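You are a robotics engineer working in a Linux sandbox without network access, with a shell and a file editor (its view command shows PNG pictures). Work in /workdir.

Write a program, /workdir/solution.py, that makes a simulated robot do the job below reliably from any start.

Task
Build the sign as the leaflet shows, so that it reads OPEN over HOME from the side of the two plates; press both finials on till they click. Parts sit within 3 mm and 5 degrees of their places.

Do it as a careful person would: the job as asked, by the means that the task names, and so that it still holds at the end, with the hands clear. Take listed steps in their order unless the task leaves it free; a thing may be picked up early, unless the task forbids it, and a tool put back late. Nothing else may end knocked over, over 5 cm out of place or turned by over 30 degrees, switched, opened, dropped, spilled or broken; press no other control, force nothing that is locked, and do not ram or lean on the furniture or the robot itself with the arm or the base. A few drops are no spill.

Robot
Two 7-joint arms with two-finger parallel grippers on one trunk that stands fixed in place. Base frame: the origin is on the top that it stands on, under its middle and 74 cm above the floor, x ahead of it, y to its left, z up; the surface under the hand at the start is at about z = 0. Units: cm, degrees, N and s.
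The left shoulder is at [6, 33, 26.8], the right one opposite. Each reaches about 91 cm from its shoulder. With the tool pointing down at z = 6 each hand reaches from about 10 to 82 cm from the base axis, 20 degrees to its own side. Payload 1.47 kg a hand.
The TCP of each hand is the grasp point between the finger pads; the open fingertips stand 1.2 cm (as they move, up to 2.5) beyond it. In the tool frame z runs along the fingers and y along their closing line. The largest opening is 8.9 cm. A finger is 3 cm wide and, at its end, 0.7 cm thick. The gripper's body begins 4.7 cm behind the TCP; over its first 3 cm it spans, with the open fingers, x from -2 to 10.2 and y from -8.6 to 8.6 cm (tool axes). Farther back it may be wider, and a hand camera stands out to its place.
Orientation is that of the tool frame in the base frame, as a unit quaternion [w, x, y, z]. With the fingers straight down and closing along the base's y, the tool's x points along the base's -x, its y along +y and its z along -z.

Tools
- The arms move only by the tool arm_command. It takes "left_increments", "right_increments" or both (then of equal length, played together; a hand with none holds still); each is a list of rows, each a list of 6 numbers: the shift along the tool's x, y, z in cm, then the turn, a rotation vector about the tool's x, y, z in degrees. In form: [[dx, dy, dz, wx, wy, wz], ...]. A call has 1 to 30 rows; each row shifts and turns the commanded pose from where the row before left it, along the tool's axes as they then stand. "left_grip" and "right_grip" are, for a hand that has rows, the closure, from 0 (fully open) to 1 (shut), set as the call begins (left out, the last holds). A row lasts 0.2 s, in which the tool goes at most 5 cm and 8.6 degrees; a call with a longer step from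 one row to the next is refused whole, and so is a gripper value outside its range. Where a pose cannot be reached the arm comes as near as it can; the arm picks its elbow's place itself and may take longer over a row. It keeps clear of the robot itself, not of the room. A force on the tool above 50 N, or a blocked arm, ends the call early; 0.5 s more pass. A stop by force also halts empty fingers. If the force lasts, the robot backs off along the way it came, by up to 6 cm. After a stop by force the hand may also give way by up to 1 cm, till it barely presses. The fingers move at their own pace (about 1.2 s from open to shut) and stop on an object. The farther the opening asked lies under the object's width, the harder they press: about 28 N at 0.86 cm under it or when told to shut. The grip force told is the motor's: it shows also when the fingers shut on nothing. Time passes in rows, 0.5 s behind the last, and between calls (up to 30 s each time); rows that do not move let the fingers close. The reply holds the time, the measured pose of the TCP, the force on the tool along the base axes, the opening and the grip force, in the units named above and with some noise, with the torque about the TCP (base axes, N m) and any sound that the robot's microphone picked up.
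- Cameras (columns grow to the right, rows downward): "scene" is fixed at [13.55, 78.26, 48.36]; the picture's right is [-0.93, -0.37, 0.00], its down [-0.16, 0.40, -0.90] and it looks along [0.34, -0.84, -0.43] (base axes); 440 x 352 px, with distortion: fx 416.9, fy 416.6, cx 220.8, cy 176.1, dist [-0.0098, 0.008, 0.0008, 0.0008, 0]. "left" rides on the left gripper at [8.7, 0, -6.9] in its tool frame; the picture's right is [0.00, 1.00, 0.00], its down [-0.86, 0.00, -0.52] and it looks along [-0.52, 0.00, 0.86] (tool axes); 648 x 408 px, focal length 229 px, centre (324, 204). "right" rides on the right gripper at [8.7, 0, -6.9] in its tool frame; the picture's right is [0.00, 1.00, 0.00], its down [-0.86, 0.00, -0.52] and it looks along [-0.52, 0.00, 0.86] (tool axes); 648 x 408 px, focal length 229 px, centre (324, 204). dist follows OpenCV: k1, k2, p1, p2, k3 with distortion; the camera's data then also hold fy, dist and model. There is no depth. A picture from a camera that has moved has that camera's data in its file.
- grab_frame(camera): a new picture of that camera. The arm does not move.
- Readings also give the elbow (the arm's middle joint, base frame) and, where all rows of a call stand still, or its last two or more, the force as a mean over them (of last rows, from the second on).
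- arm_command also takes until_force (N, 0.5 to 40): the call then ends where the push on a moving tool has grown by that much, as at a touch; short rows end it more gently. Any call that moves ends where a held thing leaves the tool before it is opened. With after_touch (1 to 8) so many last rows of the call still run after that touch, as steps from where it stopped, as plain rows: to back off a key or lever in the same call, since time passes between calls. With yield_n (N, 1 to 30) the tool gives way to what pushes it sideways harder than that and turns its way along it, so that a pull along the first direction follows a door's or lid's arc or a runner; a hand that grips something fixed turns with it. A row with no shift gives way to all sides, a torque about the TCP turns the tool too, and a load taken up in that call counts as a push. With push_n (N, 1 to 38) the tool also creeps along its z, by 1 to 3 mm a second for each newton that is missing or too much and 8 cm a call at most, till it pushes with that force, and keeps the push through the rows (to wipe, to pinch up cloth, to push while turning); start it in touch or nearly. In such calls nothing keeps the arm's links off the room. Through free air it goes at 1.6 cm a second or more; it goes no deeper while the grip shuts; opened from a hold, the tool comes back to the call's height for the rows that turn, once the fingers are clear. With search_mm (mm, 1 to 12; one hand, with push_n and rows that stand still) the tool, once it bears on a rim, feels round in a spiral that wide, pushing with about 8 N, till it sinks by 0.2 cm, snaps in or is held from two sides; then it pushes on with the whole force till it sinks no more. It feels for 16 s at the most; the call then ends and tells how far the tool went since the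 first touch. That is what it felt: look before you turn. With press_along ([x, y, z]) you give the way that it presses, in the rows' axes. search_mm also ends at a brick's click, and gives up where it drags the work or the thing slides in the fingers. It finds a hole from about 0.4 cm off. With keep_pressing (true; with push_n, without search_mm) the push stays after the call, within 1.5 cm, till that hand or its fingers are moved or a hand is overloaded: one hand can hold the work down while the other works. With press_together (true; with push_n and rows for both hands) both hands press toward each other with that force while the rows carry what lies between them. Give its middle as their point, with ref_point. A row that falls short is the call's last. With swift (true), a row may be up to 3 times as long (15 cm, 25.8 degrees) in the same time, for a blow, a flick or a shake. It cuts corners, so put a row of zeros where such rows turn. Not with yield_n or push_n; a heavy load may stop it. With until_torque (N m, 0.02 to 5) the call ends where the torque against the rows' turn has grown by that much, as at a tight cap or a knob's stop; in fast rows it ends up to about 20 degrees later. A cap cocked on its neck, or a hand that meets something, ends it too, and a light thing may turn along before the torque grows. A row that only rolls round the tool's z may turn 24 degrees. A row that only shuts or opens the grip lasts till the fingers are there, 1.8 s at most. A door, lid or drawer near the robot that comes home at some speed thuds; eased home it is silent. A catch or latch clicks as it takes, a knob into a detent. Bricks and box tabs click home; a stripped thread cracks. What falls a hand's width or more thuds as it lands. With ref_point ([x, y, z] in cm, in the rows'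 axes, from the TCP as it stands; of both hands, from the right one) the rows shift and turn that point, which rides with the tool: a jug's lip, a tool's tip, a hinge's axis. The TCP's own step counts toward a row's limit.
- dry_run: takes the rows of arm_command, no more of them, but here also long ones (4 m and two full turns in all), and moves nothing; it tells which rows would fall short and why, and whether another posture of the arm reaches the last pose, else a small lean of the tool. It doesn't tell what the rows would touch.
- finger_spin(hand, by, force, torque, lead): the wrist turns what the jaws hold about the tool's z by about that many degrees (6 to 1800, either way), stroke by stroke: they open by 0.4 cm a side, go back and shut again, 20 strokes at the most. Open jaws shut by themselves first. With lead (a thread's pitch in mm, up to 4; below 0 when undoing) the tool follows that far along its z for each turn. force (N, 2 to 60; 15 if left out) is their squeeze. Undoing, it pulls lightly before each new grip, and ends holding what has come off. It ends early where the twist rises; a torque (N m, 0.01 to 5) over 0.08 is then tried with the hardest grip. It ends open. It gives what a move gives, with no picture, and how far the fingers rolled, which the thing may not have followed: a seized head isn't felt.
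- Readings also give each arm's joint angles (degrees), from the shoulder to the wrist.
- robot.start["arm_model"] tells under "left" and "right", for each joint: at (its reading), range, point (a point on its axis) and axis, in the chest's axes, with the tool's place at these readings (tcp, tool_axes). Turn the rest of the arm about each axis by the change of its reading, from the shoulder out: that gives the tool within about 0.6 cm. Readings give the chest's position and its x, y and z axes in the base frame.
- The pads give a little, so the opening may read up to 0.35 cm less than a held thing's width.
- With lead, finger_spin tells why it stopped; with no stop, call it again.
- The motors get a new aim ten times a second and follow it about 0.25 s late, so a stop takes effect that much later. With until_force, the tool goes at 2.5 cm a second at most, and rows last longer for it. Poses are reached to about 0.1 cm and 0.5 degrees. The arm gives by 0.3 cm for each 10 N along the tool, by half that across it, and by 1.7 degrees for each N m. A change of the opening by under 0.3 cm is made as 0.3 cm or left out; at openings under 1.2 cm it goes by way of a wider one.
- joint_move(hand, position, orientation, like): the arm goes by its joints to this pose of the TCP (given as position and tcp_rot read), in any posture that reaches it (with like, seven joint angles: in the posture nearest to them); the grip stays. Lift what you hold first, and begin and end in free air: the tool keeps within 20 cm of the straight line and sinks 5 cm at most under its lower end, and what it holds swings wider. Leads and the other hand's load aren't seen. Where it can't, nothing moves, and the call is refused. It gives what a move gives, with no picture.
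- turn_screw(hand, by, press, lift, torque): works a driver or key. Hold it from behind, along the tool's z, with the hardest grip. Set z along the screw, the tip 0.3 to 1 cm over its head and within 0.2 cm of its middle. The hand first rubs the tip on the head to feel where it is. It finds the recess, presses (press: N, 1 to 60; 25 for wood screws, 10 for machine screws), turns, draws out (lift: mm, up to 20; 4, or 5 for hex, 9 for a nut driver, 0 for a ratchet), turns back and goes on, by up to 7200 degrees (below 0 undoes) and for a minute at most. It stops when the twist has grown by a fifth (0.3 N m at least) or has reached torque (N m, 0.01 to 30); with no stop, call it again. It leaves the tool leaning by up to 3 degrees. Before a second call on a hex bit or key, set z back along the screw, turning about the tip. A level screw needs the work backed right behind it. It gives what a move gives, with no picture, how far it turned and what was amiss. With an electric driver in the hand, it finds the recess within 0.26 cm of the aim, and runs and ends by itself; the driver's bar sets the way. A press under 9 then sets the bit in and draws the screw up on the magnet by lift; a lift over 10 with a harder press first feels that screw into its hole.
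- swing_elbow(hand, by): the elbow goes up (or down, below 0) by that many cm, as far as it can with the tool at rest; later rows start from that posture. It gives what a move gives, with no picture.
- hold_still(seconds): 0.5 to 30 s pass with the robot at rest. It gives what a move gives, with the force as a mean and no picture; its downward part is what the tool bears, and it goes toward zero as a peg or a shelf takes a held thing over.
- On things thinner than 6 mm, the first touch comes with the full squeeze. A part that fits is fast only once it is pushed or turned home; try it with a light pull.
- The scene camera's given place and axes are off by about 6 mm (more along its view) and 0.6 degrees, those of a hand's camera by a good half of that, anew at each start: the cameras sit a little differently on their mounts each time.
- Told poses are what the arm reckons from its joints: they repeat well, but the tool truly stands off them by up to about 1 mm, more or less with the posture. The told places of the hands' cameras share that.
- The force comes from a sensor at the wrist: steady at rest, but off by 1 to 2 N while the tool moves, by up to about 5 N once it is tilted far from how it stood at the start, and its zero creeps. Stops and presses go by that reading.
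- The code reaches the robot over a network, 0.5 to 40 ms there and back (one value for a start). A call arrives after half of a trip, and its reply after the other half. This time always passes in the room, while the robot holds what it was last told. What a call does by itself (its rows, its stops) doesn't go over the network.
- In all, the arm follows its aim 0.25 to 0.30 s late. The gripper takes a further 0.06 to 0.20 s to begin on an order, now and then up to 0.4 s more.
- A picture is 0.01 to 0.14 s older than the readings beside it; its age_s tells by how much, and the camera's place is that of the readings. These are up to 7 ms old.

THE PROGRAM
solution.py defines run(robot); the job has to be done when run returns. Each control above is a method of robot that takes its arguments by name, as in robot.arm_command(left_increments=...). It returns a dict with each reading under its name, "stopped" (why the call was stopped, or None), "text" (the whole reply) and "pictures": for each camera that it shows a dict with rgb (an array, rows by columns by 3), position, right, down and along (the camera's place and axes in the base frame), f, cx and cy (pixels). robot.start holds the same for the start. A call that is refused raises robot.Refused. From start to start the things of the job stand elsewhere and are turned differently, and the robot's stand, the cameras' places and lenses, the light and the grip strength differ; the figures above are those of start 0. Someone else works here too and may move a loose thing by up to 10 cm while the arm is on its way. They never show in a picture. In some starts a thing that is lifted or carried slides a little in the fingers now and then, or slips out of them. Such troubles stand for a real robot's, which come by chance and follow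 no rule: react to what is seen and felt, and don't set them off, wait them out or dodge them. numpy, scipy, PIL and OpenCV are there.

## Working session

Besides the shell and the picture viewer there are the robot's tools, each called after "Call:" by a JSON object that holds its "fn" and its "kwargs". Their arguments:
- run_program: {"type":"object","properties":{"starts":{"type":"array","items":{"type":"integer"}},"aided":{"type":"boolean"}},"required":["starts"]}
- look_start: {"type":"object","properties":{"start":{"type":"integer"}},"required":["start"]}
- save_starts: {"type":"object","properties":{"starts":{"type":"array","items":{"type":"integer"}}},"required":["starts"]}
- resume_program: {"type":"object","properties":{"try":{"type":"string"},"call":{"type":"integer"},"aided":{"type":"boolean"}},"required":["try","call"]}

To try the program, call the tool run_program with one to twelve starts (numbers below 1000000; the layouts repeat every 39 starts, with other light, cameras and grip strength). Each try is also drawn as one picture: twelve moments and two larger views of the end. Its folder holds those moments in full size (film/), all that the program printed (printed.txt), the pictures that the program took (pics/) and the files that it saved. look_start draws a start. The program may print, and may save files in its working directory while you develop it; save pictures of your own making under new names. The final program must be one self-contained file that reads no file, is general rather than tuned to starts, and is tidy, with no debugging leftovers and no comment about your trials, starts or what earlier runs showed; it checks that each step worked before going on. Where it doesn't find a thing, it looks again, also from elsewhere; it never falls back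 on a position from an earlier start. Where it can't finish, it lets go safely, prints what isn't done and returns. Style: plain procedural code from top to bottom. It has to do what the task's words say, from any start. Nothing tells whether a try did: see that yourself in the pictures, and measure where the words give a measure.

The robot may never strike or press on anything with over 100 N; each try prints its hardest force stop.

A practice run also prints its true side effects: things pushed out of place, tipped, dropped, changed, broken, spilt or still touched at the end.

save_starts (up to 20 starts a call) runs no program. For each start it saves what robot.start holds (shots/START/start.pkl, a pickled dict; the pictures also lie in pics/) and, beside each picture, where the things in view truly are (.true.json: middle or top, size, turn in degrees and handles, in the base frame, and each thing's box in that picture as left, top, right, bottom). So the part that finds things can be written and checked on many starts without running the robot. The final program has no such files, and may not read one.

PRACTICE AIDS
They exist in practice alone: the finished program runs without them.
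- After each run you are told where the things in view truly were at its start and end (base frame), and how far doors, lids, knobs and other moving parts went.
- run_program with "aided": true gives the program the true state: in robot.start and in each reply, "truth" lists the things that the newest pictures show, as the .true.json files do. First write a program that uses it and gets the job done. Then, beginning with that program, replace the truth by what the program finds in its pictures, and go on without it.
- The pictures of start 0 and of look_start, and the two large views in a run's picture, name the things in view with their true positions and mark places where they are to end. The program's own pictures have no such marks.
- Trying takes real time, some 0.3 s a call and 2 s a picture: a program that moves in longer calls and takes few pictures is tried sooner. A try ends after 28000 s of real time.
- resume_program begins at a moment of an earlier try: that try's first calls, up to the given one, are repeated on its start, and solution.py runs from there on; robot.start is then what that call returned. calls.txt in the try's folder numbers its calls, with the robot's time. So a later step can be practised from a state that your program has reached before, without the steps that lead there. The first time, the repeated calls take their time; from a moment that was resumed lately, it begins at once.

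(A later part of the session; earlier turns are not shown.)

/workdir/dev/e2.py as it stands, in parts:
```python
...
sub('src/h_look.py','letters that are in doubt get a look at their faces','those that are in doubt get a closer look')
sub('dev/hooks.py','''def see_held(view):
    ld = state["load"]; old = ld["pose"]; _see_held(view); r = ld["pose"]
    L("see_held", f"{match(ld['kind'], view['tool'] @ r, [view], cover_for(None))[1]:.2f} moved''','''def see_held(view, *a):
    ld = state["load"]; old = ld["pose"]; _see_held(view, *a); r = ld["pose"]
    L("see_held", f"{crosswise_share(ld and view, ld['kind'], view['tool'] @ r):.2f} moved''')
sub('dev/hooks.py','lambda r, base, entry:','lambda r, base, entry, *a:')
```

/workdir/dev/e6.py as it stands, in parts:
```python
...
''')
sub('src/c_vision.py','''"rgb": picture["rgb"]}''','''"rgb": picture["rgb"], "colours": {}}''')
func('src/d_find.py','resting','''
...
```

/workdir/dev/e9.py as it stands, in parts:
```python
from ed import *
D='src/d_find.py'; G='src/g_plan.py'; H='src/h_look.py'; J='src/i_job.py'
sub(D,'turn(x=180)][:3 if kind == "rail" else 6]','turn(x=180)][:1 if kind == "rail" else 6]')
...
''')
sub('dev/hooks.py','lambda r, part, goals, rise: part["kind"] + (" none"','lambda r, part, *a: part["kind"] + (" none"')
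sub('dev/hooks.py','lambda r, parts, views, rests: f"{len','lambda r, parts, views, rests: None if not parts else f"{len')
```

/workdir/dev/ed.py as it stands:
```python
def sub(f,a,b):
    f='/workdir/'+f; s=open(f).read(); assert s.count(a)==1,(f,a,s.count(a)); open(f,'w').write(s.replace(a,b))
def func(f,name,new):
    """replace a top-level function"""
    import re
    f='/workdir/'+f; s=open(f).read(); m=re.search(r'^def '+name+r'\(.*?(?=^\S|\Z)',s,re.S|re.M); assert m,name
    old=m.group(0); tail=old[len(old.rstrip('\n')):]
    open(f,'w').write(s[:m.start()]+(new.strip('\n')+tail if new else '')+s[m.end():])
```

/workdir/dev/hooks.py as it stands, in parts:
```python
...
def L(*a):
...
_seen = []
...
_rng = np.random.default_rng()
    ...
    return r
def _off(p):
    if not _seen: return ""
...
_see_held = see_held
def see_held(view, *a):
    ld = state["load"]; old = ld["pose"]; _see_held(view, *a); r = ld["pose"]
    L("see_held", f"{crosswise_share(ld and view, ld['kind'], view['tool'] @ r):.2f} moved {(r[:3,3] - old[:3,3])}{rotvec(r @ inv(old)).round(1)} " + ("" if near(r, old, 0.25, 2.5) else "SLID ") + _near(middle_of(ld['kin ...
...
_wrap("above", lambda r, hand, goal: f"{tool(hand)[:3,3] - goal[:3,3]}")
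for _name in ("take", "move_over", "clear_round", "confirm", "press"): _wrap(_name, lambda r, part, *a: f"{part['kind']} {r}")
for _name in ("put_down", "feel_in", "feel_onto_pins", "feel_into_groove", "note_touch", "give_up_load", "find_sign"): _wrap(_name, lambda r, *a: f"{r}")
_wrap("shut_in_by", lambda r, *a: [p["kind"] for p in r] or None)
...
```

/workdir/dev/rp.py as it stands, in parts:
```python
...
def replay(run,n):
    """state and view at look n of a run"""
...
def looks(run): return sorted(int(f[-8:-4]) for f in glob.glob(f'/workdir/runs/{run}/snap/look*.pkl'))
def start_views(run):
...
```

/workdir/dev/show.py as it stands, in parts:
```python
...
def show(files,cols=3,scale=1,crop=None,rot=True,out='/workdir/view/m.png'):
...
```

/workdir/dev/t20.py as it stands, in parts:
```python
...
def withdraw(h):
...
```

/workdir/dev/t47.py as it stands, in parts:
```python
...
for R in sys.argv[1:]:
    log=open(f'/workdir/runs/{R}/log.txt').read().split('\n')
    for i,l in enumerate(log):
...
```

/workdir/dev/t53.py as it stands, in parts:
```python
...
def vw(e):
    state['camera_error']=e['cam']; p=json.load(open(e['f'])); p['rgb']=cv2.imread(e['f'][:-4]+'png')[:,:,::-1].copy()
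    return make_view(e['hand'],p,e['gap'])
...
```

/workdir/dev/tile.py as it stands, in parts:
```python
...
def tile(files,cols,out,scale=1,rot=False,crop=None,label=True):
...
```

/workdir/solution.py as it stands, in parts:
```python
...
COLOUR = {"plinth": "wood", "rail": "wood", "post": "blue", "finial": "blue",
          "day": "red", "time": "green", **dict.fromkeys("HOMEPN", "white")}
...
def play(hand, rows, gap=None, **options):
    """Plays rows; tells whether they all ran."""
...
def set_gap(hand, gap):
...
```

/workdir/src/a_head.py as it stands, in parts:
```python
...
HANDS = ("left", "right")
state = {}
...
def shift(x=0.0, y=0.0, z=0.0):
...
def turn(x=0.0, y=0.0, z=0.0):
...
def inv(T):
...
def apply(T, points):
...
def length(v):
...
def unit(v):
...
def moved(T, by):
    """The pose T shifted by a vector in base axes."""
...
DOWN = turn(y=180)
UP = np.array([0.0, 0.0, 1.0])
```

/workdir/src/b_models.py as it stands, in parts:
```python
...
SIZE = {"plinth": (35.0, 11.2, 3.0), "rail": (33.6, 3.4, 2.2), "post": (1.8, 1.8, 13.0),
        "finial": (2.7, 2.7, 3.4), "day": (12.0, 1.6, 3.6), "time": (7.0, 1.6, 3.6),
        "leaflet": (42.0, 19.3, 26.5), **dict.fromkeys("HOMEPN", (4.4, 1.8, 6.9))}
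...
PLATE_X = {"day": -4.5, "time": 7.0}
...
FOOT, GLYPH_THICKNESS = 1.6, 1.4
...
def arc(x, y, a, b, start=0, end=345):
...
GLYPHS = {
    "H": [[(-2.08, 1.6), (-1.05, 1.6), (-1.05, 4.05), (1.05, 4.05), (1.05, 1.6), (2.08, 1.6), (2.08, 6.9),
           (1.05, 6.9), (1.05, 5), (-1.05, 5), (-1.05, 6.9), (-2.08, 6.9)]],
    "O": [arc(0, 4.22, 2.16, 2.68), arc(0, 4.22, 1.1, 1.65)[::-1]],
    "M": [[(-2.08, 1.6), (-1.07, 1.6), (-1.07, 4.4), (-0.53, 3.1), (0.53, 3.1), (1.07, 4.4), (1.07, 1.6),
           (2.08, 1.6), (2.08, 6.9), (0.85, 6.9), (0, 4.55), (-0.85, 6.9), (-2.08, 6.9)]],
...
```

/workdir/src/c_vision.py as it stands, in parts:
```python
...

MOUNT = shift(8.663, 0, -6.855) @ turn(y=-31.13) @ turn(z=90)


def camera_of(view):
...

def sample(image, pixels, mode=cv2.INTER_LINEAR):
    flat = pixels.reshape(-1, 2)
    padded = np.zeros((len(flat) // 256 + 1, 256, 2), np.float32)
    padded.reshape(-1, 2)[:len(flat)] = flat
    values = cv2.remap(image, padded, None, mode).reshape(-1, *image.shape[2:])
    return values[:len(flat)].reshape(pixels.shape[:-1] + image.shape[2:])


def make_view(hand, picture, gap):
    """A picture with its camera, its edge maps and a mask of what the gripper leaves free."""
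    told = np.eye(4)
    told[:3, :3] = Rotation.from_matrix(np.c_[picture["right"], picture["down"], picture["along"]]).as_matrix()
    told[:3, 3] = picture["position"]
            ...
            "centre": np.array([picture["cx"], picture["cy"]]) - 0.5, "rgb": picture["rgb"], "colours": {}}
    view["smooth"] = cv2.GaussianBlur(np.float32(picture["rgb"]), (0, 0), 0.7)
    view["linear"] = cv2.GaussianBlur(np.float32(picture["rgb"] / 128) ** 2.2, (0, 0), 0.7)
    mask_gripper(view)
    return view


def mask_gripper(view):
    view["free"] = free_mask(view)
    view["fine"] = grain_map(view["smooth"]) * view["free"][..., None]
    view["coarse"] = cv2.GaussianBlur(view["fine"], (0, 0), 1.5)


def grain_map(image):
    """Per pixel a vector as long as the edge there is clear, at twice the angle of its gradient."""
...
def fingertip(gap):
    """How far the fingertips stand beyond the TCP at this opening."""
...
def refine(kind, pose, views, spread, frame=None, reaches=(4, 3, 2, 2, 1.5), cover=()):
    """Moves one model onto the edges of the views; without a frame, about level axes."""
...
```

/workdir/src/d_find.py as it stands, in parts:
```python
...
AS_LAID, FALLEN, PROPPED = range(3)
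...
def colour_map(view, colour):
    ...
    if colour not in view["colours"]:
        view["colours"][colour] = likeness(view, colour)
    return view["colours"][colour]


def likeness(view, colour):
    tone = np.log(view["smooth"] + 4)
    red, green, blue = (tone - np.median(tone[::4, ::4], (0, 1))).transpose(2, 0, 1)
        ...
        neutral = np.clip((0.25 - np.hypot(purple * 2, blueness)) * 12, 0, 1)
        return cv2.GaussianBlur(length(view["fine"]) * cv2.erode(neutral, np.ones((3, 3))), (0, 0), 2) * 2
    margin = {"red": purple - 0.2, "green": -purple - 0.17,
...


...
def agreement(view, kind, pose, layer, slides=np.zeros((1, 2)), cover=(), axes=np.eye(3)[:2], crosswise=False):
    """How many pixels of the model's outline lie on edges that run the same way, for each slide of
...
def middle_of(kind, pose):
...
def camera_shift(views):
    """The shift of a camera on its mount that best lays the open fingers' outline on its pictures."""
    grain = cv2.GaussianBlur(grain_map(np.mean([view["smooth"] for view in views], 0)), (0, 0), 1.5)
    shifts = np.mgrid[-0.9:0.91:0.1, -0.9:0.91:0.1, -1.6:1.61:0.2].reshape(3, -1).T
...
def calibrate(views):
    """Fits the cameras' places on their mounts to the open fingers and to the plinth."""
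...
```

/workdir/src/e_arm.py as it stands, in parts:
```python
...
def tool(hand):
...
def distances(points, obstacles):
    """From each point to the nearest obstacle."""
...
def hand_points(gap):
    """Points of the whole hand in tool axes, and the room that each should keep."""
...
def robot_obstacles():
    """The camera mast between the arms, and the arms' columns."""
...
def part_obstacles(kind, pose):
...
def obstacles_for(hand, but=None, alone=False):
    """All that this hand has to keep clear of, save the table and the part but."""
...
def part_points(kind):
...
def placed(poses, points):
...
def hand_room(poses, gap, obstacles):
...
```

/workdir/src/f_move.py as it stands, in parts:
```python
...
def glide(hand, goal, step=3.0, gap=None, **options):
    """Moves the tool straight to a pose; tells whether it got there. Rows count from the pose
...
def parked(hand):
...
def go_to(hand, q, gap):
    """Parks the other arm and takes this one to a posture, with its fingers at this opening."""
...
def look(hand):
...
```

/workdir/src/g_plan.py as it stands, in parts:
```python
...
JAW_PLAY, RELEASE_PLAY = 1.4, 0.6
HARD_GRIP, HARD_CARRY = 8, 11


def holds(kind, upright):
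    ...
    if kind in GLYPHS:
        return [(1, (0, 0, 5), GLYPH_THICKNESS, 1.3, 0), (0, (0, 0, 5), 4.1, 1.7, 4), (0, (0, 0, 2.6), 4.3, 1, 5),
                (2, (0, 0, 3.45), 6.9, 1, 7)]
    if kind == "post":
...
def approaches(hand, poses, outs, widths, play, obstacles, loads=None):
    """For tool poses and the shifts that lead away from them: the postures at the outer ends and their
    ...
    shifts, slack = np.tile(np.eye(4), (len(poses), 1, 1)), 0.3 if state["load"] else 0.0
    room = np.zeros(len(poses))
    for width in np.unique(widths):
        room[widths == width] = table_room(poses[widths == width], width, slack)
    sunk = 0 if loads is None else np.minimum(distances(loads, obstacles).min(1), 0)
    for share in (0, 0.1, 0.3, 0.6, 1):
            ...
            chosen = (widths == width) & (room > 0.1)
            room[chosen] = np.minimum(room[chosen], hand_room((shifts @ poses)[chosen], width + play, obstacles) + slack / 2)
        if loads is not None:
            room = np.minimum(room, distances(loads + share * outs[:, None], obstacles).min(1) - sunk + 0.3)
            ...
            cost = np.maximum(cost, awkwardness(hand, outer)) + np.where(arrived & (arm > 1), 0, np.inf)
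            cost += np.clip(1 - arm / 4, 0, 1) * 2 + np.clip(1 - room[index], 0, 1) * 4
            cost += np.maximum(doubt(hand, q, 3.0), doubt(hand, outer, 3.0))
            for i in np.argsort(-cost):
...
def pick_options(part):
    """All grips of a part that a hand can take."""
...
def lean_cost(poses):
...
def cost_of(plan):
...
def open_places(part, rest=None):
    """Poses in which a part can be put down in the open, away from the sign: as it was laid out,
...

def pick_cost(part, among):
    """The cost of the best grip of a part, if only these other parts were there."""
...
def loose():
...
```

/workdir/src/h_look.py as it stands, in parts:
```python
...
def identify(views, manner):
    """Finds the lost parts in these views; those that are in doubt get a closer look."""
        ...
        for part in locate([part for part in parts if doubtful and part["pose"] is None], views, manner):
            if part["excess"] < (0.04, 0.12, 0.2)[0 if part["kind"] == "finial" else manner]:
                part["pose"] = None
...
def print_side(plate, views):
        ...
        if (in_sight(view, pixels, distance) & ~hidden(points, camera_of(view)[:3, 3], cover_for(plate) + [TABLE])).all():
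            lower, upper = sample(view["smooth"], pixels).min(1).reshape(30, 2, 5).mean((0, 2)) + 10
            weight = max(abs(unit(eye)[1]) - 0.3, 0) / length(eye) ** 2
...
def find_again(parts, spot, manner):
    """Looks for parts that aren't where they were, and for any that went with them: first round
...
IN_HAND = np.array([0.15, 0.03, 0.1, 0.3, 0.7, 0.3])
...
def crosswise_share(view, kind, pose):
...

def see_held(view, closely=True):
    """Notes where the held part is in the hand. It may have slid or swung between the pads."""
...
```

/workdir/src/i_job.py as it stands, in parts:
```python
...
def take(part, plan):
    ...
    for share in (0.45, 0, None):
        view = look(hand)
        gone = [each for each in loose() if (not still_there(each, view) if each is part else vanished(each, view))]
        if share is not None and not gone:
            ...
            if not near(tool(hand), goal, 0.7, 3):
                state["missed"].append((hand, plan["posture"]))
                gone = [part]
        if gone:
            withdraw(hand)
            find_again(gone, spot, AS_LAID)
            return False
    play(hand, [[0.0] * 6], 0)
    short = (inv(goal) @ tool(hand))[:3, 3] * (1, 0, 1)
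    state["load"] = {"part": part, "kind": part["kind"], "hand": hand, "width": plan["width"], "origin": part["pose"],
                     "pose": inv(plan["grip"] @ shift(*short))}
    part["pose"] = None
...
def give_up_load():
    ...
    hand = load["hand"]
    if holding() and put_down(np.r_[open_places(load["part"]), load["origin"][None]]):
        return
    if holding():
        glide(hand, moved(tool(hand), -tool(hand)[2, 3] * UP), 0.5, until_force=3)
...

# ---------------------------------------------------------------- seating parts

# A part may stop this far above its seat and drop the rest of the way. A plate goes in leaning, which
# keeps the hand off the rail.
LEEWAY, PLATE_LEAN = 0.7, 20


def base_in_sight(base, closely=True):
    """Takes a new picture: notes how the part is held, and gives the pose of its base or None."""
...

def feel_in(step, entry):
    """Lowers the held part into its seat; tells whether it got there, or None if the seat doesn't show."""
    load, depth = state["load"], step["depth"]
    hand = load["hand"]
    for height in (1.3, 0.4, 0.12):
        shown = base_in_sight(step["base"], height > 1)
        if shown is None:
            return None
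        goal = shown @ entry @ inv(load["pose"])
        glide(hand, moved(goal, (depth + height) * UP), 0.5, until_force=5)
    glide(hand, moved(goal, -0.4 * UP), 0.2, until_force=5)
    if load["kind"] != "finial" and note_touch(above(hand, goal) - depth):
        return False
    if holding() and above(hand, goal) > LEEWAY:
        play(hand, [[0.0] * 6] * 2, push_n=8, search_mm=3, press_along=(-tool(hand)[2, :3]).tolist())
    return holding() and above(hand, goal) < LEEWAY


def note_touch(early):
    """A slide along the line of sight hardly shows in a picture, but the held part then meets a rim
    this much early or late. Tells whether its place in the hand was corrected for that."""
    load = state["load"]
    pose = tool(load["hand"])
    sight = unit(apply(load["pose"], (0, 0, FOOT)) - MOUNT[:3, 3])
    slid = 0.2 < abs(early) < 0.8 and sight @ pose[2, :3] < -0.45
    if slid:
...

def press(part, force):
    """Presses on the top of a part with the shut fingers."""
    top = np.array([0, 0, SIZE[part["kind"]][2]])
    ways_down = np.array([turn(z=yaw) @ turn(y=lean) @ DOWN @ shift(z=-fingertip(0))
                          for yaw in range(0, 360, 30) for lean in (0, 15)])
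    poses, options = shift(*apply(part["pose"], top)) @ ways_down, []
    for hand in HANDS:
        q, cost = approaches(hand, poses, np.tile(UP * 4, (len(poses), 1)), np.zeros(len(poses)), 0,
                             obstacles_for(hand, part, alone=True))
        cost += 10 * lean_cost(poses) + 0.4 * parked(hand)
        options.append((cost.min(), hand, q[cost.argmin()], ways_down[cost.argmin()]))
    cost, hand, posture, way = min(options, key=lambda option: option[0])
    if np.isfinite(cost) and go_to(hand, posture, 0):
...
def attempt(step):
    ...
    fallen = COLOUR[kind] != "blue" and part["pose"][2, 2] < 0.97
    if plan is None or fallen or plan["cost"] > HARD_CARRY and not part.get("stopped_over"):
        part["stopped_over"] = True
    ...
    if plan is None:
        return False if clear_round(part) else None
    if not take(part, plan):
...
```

```bash
cd /workdir && rm -rf src_bak6 && cp -r src src_bak6 && cat > dev/e10.py <<'E'
from ed import *
# ---- memory
sub('src/c_vision.py','''def sample(image, pixels, mode=cv2.INTER_LINEAR):
    flat = pixels.reshape(-1, 2)
    padded = np.zeros((len(flat) // 256 + 1, 256, 2), np.float32)
    padded.reshape(-1, 2)[:len(flat)] = flat
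    values = cv2.remap(image, padded, None, mode).reshape(-1, *image.shape[2:])
    return values[:len(flat)].reshape(pixels.shape[:-1] + image.shape[2:])
''','''def sample(image, pixels, mode=cv2.INTER_LINEAR):
    flat = pixels.reshape(-1, 2)
    padded = np.zeros((len(flat) // 256 + 1, 256, 2), np.float32)
    padded.reshape(-1, 2)[:len(flat)] = flat
    values = cv2.remap(image, padded, None, mode).reshape(-1, *image.shape[2:])
    values = values[:len(flat)].reshape(pixels.shape[:-1] + image.shape[2:])
    return values / PACKING if image.dtype == np.int16 else values


def smooth(view):
    return cv2.GaussianBlur(np.float32(view["rgb"]), (0, 0), 0.7)
''')
sub('src/c_vision.py','''MOUNT = shift(8.663, 0, -6.855) @ turn(y=-31.13) @ turn(z=90)
''','''MOUNT = shift(8.663, 0, -6.855) @ turn(y=-31.13) @ turn(z=90)
PACKING = np.float32(4096)  # Maps are kept as 16-bit numbers, scaled by this.
''')
sub('src/c_vision.py','''    view["smooth"] = cv2.GaussianBlur(np.float32(picture["rgb"]), (0, 0), 0.7)
    view["linear"] = cv2.GaussianBlur(np.float32(picture["rgb"] / 128) ** 2.2, (0, 0), 0.7)
''','''    view["linear"] = np.int16(cv2.GaussianBlur(np.float32(picture["rgb"] / 128) ** 2.2, (0, 0), 0.7) * PACKING)
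''')
sub('src/c_vision.py','''grain_map(view["smooth"]) * view["free"][..., None]''','''np.int16(grain_map(smooth(view)) * PACKING) * view["free"][..., None]''')
sub('src/d_find.py','''        view["colours"][colour] = likeness(view, colour)''','''        view["colours"][colour] = np.int16(likeness(view, colour) * PACKING)''')
sub('src/d_find.py','np.log(view["smooth"] + 4)','np.log(smooth(view) + 4)')
sub('src/d_find.py','length(view["fine"]) * cv2.erode','length(view["fine"] / PACKING) * cv2.erode')
sub('src/d_find.py','np.mean([view["smooth"] for view in views], 0)','sum(map(smooth, views)) / len(views)')
sub('src/h_look.py','sample(view["smooth"], pixels)','sample(smooth(view), pixels)')
# ---- held parts
func('src/h_look.py','see_held','''
def see_held(view):
    """Notes where the held part is in the hand. It may have swung between the pads or slid, most
    likely downward."""
    load = state["load"]
    kind, expected, pads = load["kind"], view["tool"] @ load["pose"], view["tool"] @ shift(z=1.5)
    pose = refine(kind, expected, [view], IN_HAND, pads)
    share = crosswise_share(view, kind, pose)
    if share < 0.5:
        across = unit(np.cross(pads[:3, 1], UP))
        axes = np.array([np.cross(pads[:3, 1], across), across])
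        slides, rivals = np.mgrid[-0.9:1.51:0.1, -0.9:0.91:0.15].reshape(2, -1).T, [(share + 0.15, pose)]
        costs = np.hypot(slides[:, 0] * np.where(slides[:, 0] > 0, 0.1, 0.2), slides[:, 1] * 0.3)
        for notch in (0, -1, 1, -2, 2, -4, 4, -6, 6):
            swung = pads @ turn(y=notch * 26 / max(SIZE[kind])) @ inv(pads) @ expected
            i = np.argmax(agreement(view, kind, swung, "coarse", slides, axes=axes, crosswise=True)[0] * (1 - 2 * costs))
            rival = refine(kind, moved(swung, slides[i] @ axes), [view], SLID, pads)
            rivals.append((crosswise_share(view, kind, rival) - 0.1 * abs(notch) ** 0.7 - costs[i], rival))
        pose = max(rivals, key=lambda rival: rival[0])[1]
    load["pose"] = inv(view["tool"]) @ pose
''')
func('src/i_job.py','base_in_sight','''
def base_in_sight(base, clear=True):
    """Takes a new picture and gives the pose of the base, or None. While the held part stands clear
    of the base's edges, its place in the hand is noted too."""
    load = state["load"]
    view = look(load["hand"])
    if not holding():
        return None
    if clear:
        see_held(view)
    return see_base(base, view, part_obstacles(load["kind"], view["tool"] @ load["pose"]))
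''')
func('src/i_job.py','feel_in','''
def feel_in(step, entry):
    """Lowers the held part into its seat. Where it meets the rim, it is lifted and tried a little to
    one side. Tells whether it got there, or None if the seat doesn't show."""
    load, depth = state["load"], step["depth"]
    hand = load["hand"]
    for height in (1.3, 0.4, 0.2):
        shown = base_in_sight(step["base"], height > 1)
        if shown is None:
            return None
        goal = shown @ entry @ inv(load["pose"])
        glide(hand, moved(goal, (depth + height) * UP), 0.5, until_force=5)
    across = unit(goal[:3, 1] * (1, 1, 0))
    for i, probe in enumerate(PROBES @ (np.cross(across, UP), across)):
        if i:
            glide(hand, moved(tool(hand), max(0.3, depth + 0.25 - above(hand, goal)) * UP), 0.5)
            glide(hand, moved(goal, probe + above(hand, goal) * UP), 0.5)
        glide(hand, moved(goal, probe - 0.4 * UP), 0.15, until_force=8)
        if not holding() or above(hand, goal) < LEEWAY:
            return holding()
        if not i and load["kind"] != "finial" and note_touch(above(hand, goal) - depth + 0.04):
            break
    return False
''')
sub('src/i_job.py','slid = 0.2 < abs(early) < 0.8','slid = 0.27 < abs(early) < 0.9')
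sub('src/i_job.py','''LEEWAY, PLATE_LEAN = 0.7, 20
''','''LEEWAY, PLATE_LEAN = 0.7, 20
# Where a part is tried in turn: along the pads and across them.
PROBES = np.array([(0, 0), (1, 0), (-1, 0), (0, 1), (0, -1), (1, 1), (-1, -1), (1, -1), (-1, 1), (2, 0), (-2, 0)]) * (0.16, 0.13)
''')
# ---- finding
sub('src/h_look.py','''            if part["excess"] < (0.04, 0.12, 0.2)[0 if part["kind"] == "finial" else manner]:''',
'''            if part["excess"] < (0.04, 0.12, 0.2 if part["kind"] in GLYPHS else 0.08)[manner * (part["kind"] != "finial")]:''')
# ---- putting down
func('src/i_job.py','put_down','''
def put_down(places, drop=0.0):
    """Sets the held part down at one of these places, or lets it drop that far; tells whether it did."""
    load = state["load"]
    hand, index = load["hand"], bring(shift(z=drop) @ places, 4)
    if index is None:
        return False
    see_held(look(hand))
    goal = shift(z=drop) @ places[index] @ inv(load["pose"])
    glide(hand, moved(goal, 1.2 * UP), 1.2)
    glide(hand, moved(goal, -0.4 * UP), 0.2, until_force=3)
    if not holding():
        return False
    open_hand(places[index])
    withdraw(hand)
    return True
''')
sub('src/i_job.py','''    if holding() and put_down(np.r_[open_places(load["part"]), load["origin"][None]]):
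        return
''','''    if any(holding() and put_down(np.r_[open_places(load["part"]), load["origin"][None]], drop) for drop in (0, 1.5)):
        return
''')
# ---- columns
sub('src/g_plan.py','''        return [(1, (0, 0, 5), GLYPH_THICKNESS, 1.3, 0), (0, (0, 0, 5), 4.1, 1.7, 4), (0, (0, 0, 2.6), 4.3, 1, 5),
                (2, (0, 0, 3.45), 6.9, 1, 7)]''','''        return ([(1, (x, 0, 5), GLYPH_THICKNESS, 1.3, 3 * abs(x)) for x in (0, -1.2, 1.2)]
                + [(0, (0, 0, 5), 4.1, 1.7, 4), (0, (0, 0, 2.6), 4.3, 1, 5), (2, (0, 0, 3.45), 6.9, 1, 7)])''')
sub('src/g_plan.py','''    room = np.zeros(len(poses))
''','''    room, spare = np.zeros(len(poses)), np.full(len(poses), COLUMN_BERTH)
''')
sub('src/g_plan.py','''            room[chosen] = np.minimum(room[chosen], hand_room((shifts @ poses)[chosen], width + play, obstacles) + slack / 2)
''','''            passing = (shifts @ poses)[chosen]
            room[chosen] = np.minimum(room[chosen], hand_room(passing, width + play, obstacles) + slack / 2)
            if distances(passing[:, :3, 3], columns).min() < 16:
                spare[chosen] = np.minimum(spare[chosen], hand_room(passing, width + play, columns))
''')
sub('src/g_plan.py','''    sunk = 0 if loads is None''','''    columns = robot_obstacles()[3::3]
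    sunk = 0 if loads is None''')
sub('src/g_plan.py','''np.clip(1 - room[index], 0, 1) * 4
''','''np.clip(1 - room[index], 0, 1) * 4 + (COLUMN_BERTH - spare[index]) * 8
''')
sub('src/g_plan.py','''HARD_GRIP, HARD_CARRY = 8, 11
''','''HARD_GRIP, HARD_CARRY, HARD_PLATE_CARRY = 8, 11, 6
COLUMN_BERTH = 3.5
''')
sub('src/i_job.py','''                state["missed"].append((hand, plan["posture"]))
                gone = [part]
        if gone:
            withdraw(hand)
            find_again(gone, spot, AS_LAID)
            return False
''','''                state["missed"].append((hand, plan["posture"]))
                gone, short = [part] * bool(state["reading"]["stopped"]), True
        if gone or short:
            withdraw(hand)
            if gone:
                find_again(gone, spot, AS_LAID)
            return False
''')
sub('src/i_job.py','''        view = look(hand)
        gone = [each''','''        view, short = look(hand), False
        gone = [each''')
sub('src/i_job.py','''    short = (inv(goal) @ tool(hand))[:3, 3] * (1, 0, 1)
''','''    offset = (inv(goal) @ tool(hand))[:3, 3] * (1, 0, 1)
''')
sub('src/i_job.py','shift(*short))}','shift(*offset))}')
sub('src/i_job.py','''    if plan is None or fallen or plan["cost"] > HARD_CARRY and not part.get("stopped_over"):''',
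'''    hard = cost_of(plan) > (HARD_PLATE_CARRY if kind in PLATE_X else HARD_CARRY) and not part.get("stopped_over")
    if plan is None or fallen or hard:''')
# ---- dragging
func('src/i_job.py','press','''
def press(part, force):
    """Presses on the top of a seated part with the shut fingers."""
    top = (0, 0, SIZE[part["kind"]][2])
    cost, hand, posture, way, _ = plan_touch(part, apply(part["pose"], top), np.zeros((1, 3)), (0, 15))
    if np.isfinite(cost) and go_to(hand, posture, 0):
        see_base(part["base"], look(hand), [])
        goal = shift(*apply(part["pose"], top)) @ way
        glide(hand, moved(goal, 1.7 * UP), 1.0)
        glide(hand, moved(goal, -1.5 * UP), 0.15, until_force=force)
        glide(hand, moved(goal, 5 * UP), 1.0)
''')
sub('src/i_job.py','''

# ---------------------------------------------------------------- seating parts
''','''

def drag(part):
    """Presses lightly on a part that can't be gripped where it lies and draws it into the open.
    Tells whether there was a way to try."""
    pulls = free_pulls(part)
    top = middle_of(part["kind"], part["pose"])[:3, 3]
    top[2] = apply(part["pose"], part_points(part["kind"]))[:, 2].max()
    cost, hand, posture, way, pull = plan_touch(part, top, pulls, (0, 20, 40)) if len(pulls) else [np.inf] * 5
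    if np.isfinite(cost) and go_to(hand, posture, 0):
        glide(hand, shift(*top + 0.8 * UP) @ way, 1.0, until_force=3)
        glide(hand, shift(*top[:2], max(top[2] - 2.5, 0.4)) @ way, 0.1, until_force=3)
        glide(hand, moved(tool(hand), pull - 0.15 * UP), 0.6, until_force=15)
        withdraw(hand)
        find_again([part], top + pull, FALLEN)
    return np.isfinite(cost)


# ---------------------------------------------------------------- seating parts
''')
sub('src/i_job.py','''        return False if clear_round(part) else None''','''        return False if clear_round(part) or drag(part) else None''')
sub('src/g_plan.py','''def pick_cost(part, among):''','''def free_pulls(part):
    """The shifts over the table that best take a part into the open without running into anything."""
    points = apply(part["pose"], part_points(part["kind"])) + 0.3 * UP
    obstacles = obstacles_for("left", part, alone=True)
    pulls = np.array([(x, y, 0) for reach in (5, 10) for x, y in arc(0, 0, reach, reach)[::2]])
    room = distances(points + np.linspace(0, 1, 9)[:, None, None, None] * pulls[:, None], obstacles).min(2)
    clear = room.min(0) > np.minimum(room[0], 0.2) - 0.15
    landed = points[None] * (1, 1, 0) + pulls[:, None] + UP
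    worth = np.minimum(distances(landed, obstacles).min(1), 6) - length(landed.mean(1) - state["parts"][0]["pose"][:3, 3]) / 8
    return pulls[[i for i in np.argsort(-worth) if clear[i]][:4]]


def plan_touch(part, top, pulls, leans):
    """The best way to set the shut fingers on the top of a part and go on by one of the pulls, the
    earlier the better: cost, hand, posture above it, tool pose from that point, and the pull."""
    ways = np.array([turn(z=yaw) @ turn(y=lean) @ turn(z=spin) @ DOWN @ shift(z=-fingertip(0))
                     for yaw in range(0, 360, 30) for lean in leans for spin in ((0, 90, 180, 270) if lean else (0,))])
    ways[:, 2, 3] -= placed(ways, hand_points(0.0)[0])[..., 2].min(1)
    poses, nil, options = shift(*top) @ ways, np.zeros(len(ways)), []
    for hand in HANDS:
        obstacles = obstacles_for(hand, part, alone=True)
        q, cost = approaches(hand, poses, np.tile(UP * 4, (len(ways), 1)), nil, 0, obstacles)
        for i, pull in enumerate(pulls):
            total = cost + approaches(hand, poses, np.tile(pull, (len(ways), 1)), nil, 0, obstacles)[1]
            total += 10 * lean_cost(poses) + 0.4 * parked(hand) + 2 * i
            options.append((total.min(), hand, q[total.argmin()], ways[total.argmin()], pull))
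    return min(options, key=lambda option: option[0])


def pick_cost(part, among):''')
sub('dev/hooks.py','''def see_held(view, *a):
    ld = state["load"]; old = ld["pose"]; _see_held(view, *a); r = ld["pose"]''','''def see_held(view):
    ld = state["load"]; old = ld["pose"]; _see_held(view); r = ld["pose"]''')
sub('dev/hooks.py','"confirm", "press"):','"confirm", "press", "drag"):')
E
cd dev && python3 e10.py && grep -n '"smooth"\|"colours"\|"fine"\|"coarse"\|"linear"' ../src/*.py | cut -c1-170
```

```text
../src/c_vision.py:38:            "centre": np.array([picture["cx"], picture["cy"]]) - 0.5, "rgb": picture["rgb"], "colours": {}}
../src/c_vision.py:39:    view["linear"] = np.int16(cv2.GaussianBlur(np.float32(picture["rgb"] / 128) ** 2.2, (0, 0), 0.7) * PACKING)
../src/c_vision.py:46:    view["fine"] = np.int16(grain_map(smooth(view)) * PACKING) * view["free"][..., None]
../src/c_vision.py:47:    view["coarse"] = cv2.GaussianBlur(view["fine"], (0, 0), 1.5)
../src/c_vision.py:127:    profile = sum(sample(view["linear"], line + k * along[:, None]) for k in (-1, 0, 1)) / 3
../src/d_find.py:18:    if colour not in view["colours"]:
../src/d_find.py:19:        view["colours"][colour] = np.int16(likeness(view, colour) * PACKING)
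../src/d_find.py:20:    return view["colours"][colour]
../src/d_find.py:30:        return cv2.GaussianBlur(length(view["fine"] / PACKING) * cv2.erode(neutral, np.ones((3, 3))), (0, 0), 2) * 2
../src/d_find.py:57:    fine = view["fine"] * keep[..., None]
../src/d_find.py:58:    return {**view, "fine": fine, "coarse": cv2.GaussianBlur(fine, (0, 0), 1.5), "colours": {}}
../src/d_find.py:141:    found, sought = np.sum([np.hstack(agreement(view, kind, pose, "fine", cover=cover)) for view in views], 0)
../src/d_find.py:157:        found, sought = map(sum, zip(*(agreement(view, kind, pose, "coarse", slides) for view in views)))
../src/d_find.py:217:                found = sum(agreement(view, "leaflet", pose, "coarse", slides)[0] for view in views)
../src/h_look.py:145:    found = sum(agreement(view, kind, pose, "coarse", slides * span, cover, axes)[0] for kind, pose, cover in models)
../src/h_look.py:180:    found, sought = agreement(view, kind, pose, "fine", crosswise=True)
../src/h_look.py:198:            i = np.argmax(agreement(view, kind, swung, "coarse", slides, axes=axes, crosswise=True)[0] * (1 - 2 * costs))
../src/h_look.py:216:    found, sought = np.sum([np.hstack(agreement(view, kind, pose, "fine", cover=boxes))
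```

```bash
cd /workdir && cat > dev/e11.py <<'E'
from ed import *
func('src/g_plan.py','plan_touch','''
def plan_touch(part, top, pulls, leans):
    """The best way to set the shut fingers on the top of a part and go on by one of the pulls, the
    earlier in the list the better; or None."""
    ways = np.array([turn(z=yaw) @ turn(y=lean) @ turn(z=spin) @ DOWN @ shift(z=-fingertip(0))
                     for yaw in range(0, 360, 30) for lean in leans for spin in ((0, 90, 180, 270) if lean else (0,))])
    ways[:, 2, 3] -= placed(ways, hand_points(0.0)[0])[..., 2].min(1)
    poses, shut, plans = shift(*top) @ ways, np.zeros(len(ways)), [None]
    for hand in HANDS:
        obstacles = obstacles_for(hand, part, alone=True)
        q, cost = approaches(hand, poses, np.tile(UP * 4, (len(ways), 1)), shut, 0, obstacles)
        cost += 10 * lean_cost(poses) + 0.4 * parked(hand)
        for i, pull in enumerate(pulls):
            total = cost + 2 * i + approaches(hand, poses, np.tile(pull, (len(ways), 1)), shut, 0, obstacles)[1]
            best = total.argmin()
            plans.append({"hand": hand, "posture": q[best], "way": ways[best], "pull": pull, "cost": total[best]})
    return min(plans, key=cost_of)
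''')
func('src/i_job.py','press','''
def press(part, force):
    """Presses on the top of a seated part with the shut fingers."""
    top = (0, 0, SIZE[part["kind"]][2])
    plan = plan_touch(part, apply(part["pose"], top), [np.zeros(3)], (0, 15))
    if plan and go_to(hand := plan["hand"], plan["posture"], 0):
        see_base(part["base"], look(hand), [])
        goal = shift(*apply(part["pose"], top)) @ plan["way"]
        glide(hand, moved(goal, 1.7 * UP), 1.0)
        glide(hand, moved(goal, -1.5 * UP), 0.15, until_force=force)
        glide(hand, moved(goal, 5 * UP), 1.0)
''')
func('src/i_job.py','drag','''
def drag(part):
    """Presses lightly on a part that can't be gripped where it lies and draws it into the open.
    Tells whether there was a way to try."""
    top = middle_of(part["kind"], part["pose"])[:3, 3]
    top[2] = apply(part["pose"], part_points(part["kind"]))[:, 2].max()
    plan = plan_touch(part, top, free_pulls(part), (0, 20, 40))
    if plan and go_to(hand := plan["hand"], plan["posture"], 0):
        glide(hand, shift(*top + 0.8 * UP) @ plan["way"], 1.0, until_force=3)
        glide(hand, shift(*top[:2], max(top[2] - 2.5, 0.4)) @ plan["way"], 0.15, until_force=3)
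        glide(hand, moved(tool(hand), plan["pull"]), 0.5, push_n=5, press_along=(-tool(hand)[2, :3]).tolist())
        withdraw(hand)
        find_again([part], top + plan["pull"], FALLEN)
    return plan is not None
''')
E
cd dev && python3 e11.py && cat > t56.py <<'E'
from rp import *
for R,kind in (('030_start60','post'),('030_start70','day')):
    state.update(load(f'/workdir/runs/{R}/snap/end.pkl'))
    for p in loose():
        if p['kind']==kind:
            t=time.time(); top=middle_of(kind,p['pose'])[:3,3]; top[2]=apply(p['pose'],part_points(kind))[:,2].max()
            pulls=free_pulls(p); pl=plan_touch(p,top,pulls,(0,20,40))
            print(R,top,p['pose'][:3,2].round(1),pulls[:,:2].round(0).tolist(),pl and (pl['hand'],pl['pull'],pl['cost'],pl['way'][:3,2]),time.time()-t)
state.update(load('/workdir/runs/030_start62/snap/step04.pkl'))
for p in loose():
    if p['kind']=='E':
        t=time.time(); o=sorted(pick_options(p),key=cost_of); print(p['pose'][:3,3],len(o),time.time()-t)
        for x in o[:6]: T=p['pose']@x['grip']; print('  ',x['hand'],round(x['cost'],1),x['grip'][:3,3],T[:3,2].round(1),x['out'].round(0),'spare',hand_room(T[None],x['width']+1.4,robot_obstacles()[3::3]))
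E
export OMP_NUM_THREADS=1 OPENBLAS_NUM_THREADS=1; python3 t56.py
```

```text
030_start60 [ 51.15  -73.181   1.8  ] [-0. -1.  0.] [[5.0, 0.0], [10.0, 0.0], [0.0, 10.0], [4.0, 2.0]] ('right', array([5., 0., 0.]), 0.40731863065870794, array([-0., -0., -1.])) 7.455371618270874
030_start60 [ 47.64  -71.587   1.8  ] [ 0.1 -1.  -0. ] [[-10.0, 0.0], [-5.0, 0.0], [-4.0, -3.0], [0.0, 10.0]] ('right', array([-10.,   0.,   0.]), 0.42363054068528727, array([-0., -0., -1.])) 7.0143585205078125
030_start70 [32.54   1.729  4.697] [-1. -0.  0.] [[-9.0, -5.0], [-10.0, 0.0], [-9.0, 5.0], [-5.0, -9.0]] ('right', array([-8.66, -5.  ,  0.  ]), 3.163818903170723, array([ 0.171, -0.296, -0.94 ])) 9.045747756958008
[ 0.95  24.101  0.   ] 32 2.2067017555236816
   left 6.7 [1.864 0.    6.556] [ 0.7  0.2 -0.7] [-5. -2.  7.] spare [3.438]
   left 7.9 [1.619 0.    6.63 ] [ 0.5  0.2 -0.9] [-4. -1.  8.] spare [3.453]
   left 10.0 [1.619 0.    6.63 ] [ 0.5  0.2 -0.9] [0. 0. 8.] spare [3.453]
   left 10.0 [1.864 0.    6.556] [ 0.7  0.2 -0.7] [0. 0. 8.] spare [3.438]
   left 12.4 [0.664 0.    6.556] [ 0.7  0.2 -0.7] [-5. -2.  7.] spare [2.511]
   left 15.9 [0.664 0.    6.556] [ 0.7  0.2 -0.7] [0. 0. 8.] spare [2.511]
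[9.535 0.321 0.   ] 8 0.5685343742370605
   left 7.2 [-0.864 -0.     6.287] [-0.8  0.4 -0.5] [ 6. -3.  5.] spare [29.5]
   right 7.5 [-0.864 -0.     6.287] [-0.8  0.4 -0.5] [ 6. -3.  5.] spare [29.5]
   left 7.8 [-1.864 -0.     6.556] [-0.6  0.3 -0.7] [ 5. -3.  7.] spare [29.5]
   right 8.0 [-1.864 -0.     6.556] [-0.6  0.3 -0.7] [ 5. -3.  7.] spare [29.5]
   right 8.0 [-1.864 -0.     6.556] [-0.6  0.3 -0.7] [ 5. -3.  7.] spare [29.5]
   left 8.2 [-1.864 -0.     6.556] [-0.6  0.3 -0.7] [ 5. -3.  7.] spare [29.5]
```

```bash
cd /workdir/dev && export OMP_NUM_THREADS=1 OPENBLAS_NUM_THREADS=1; cat > t57.py <<'E'
# replay the survey's finding on a run's pictures
from rp import *
import resource
R=sys.argv[1]; A=looks(R); first=int([l for l in open(f'/workdir/runs/{R}/log.txt') if '=== STEP 1 ' in l][0].split()[0])
ref=load(f'/workdir/runs/{R}/snap/step01.pkl')
vs=[replay(R,n) for n in A if n<=first]; state.update(load(f'/workdir/runs/{R}/snap/step01.pkl')); vs=start_views(R)+vs
state['camera_error']={h:np.eye(4) for h in HANDS}
for p in state['parts'][1:]: p['pose']=None
t=time.time(); visit=lambda v:[]; close_up=lambda p:None
calibrate(vs); identify(vs,AS_LAID)
print(len(vs),time.time()-t,[ (p['kind'],None if p['pose'] is None else round(min(length(p['pose'][:3,3]-q['pose'][:3,3]) for q in ref['parts'] if q['kind']==p['kind']),2)) for p in state['parts']])
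print([ (state['camera_error'][h]-ref['camera_error'][h])[:3,3] for h in HANDS], resource.getrusage(0).ru_maxrss/1024)
E
sed -i 's/^from rp import \*/import rp; from rp import */; s/^t=time.time(); visit=lambda v:\[\]; close_up=lambda p:None/import lib; lib.visit=lambda v:[]; lib.close_up=lambda p:None; t=time.time()/' t57.py; python3 t57.py 030_start63; python3 t57.py 030_start68
```

```text
16 43.21337580680847 [('plinth', 0.09), ('rail', 0.02), ('day', 0.01), ('time', 0.03), ('post', 0.01), ('post', 0.02), ('finial', 0.02), ('finial', 0.02), ('H', 0.02), ('O', 0.02), ('M', 0.01), ('E', 0.03), ('O', 0.03), ('P', 0.01), ('E', 0.03), ('N', 0.03)]
[array([0.011, 0.   , 0.002]), array([ 0.009,  0.005, -0.005])] 267.8984375
14 44.98736047744751 [('plinth', 0.0), ('rail', 0.0), ('day', 0.0), ('time', 0.0), ('post', 0.0), ('post', 0.0), ('finial', 0.0), ('finial', 0.0), ('H', 0.0), ('O', 0.0), ('M', 0.0), ('E', 0.0), ('O', 0.0), ('P', 0.0), ('E', 0.0), ('N', 0.0)]
[array([ 0.,  0., -0.]), array([-0., -0., -0.])] 254.5234375
```

```bash
cd /workdir && python3 - <<'E'
s=open('dev/hooks.py').read()
s=s.replace('''def _off(p):''','''SEATDROP = 0
_bring = bring
def bring(goals, rise):
    r = _bring(goals, rise); ld = state["load"]; part = ld["part"]
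    if r is not None and rise != 4 and not part.get("dropped") and _rng.random() < (SEATDROP.get(part["kind"], SEATDROP.get(COLOUR[part["kind"]], 0)) if SEATDROP else 0):
        part["dropped"] = True; h = ld["hand"]
        glide(h, moved(tool(h), np.array([_rng.uniform(-1.5, 0), _rng.uniform(-2, 2), 1])) @ turn(*_rng.normal(size=3) * 4), 1.5)
        set_gap(h, ld["width"] + 1); play(h, [[0.0] * 6], 0); L("DROPPED at seat", part["kind"]); _seen.clear()
        return None
    return r
def _off(p):''')
open('dev/hooks.py','w').write(s)
E
./mk.sh; echo 'SEATDROP = {"red":0.4,"white":0.025,"blue":0.03}' >> solution.py; python3 -m py_compile solution.py
```

```text
(no output)
```

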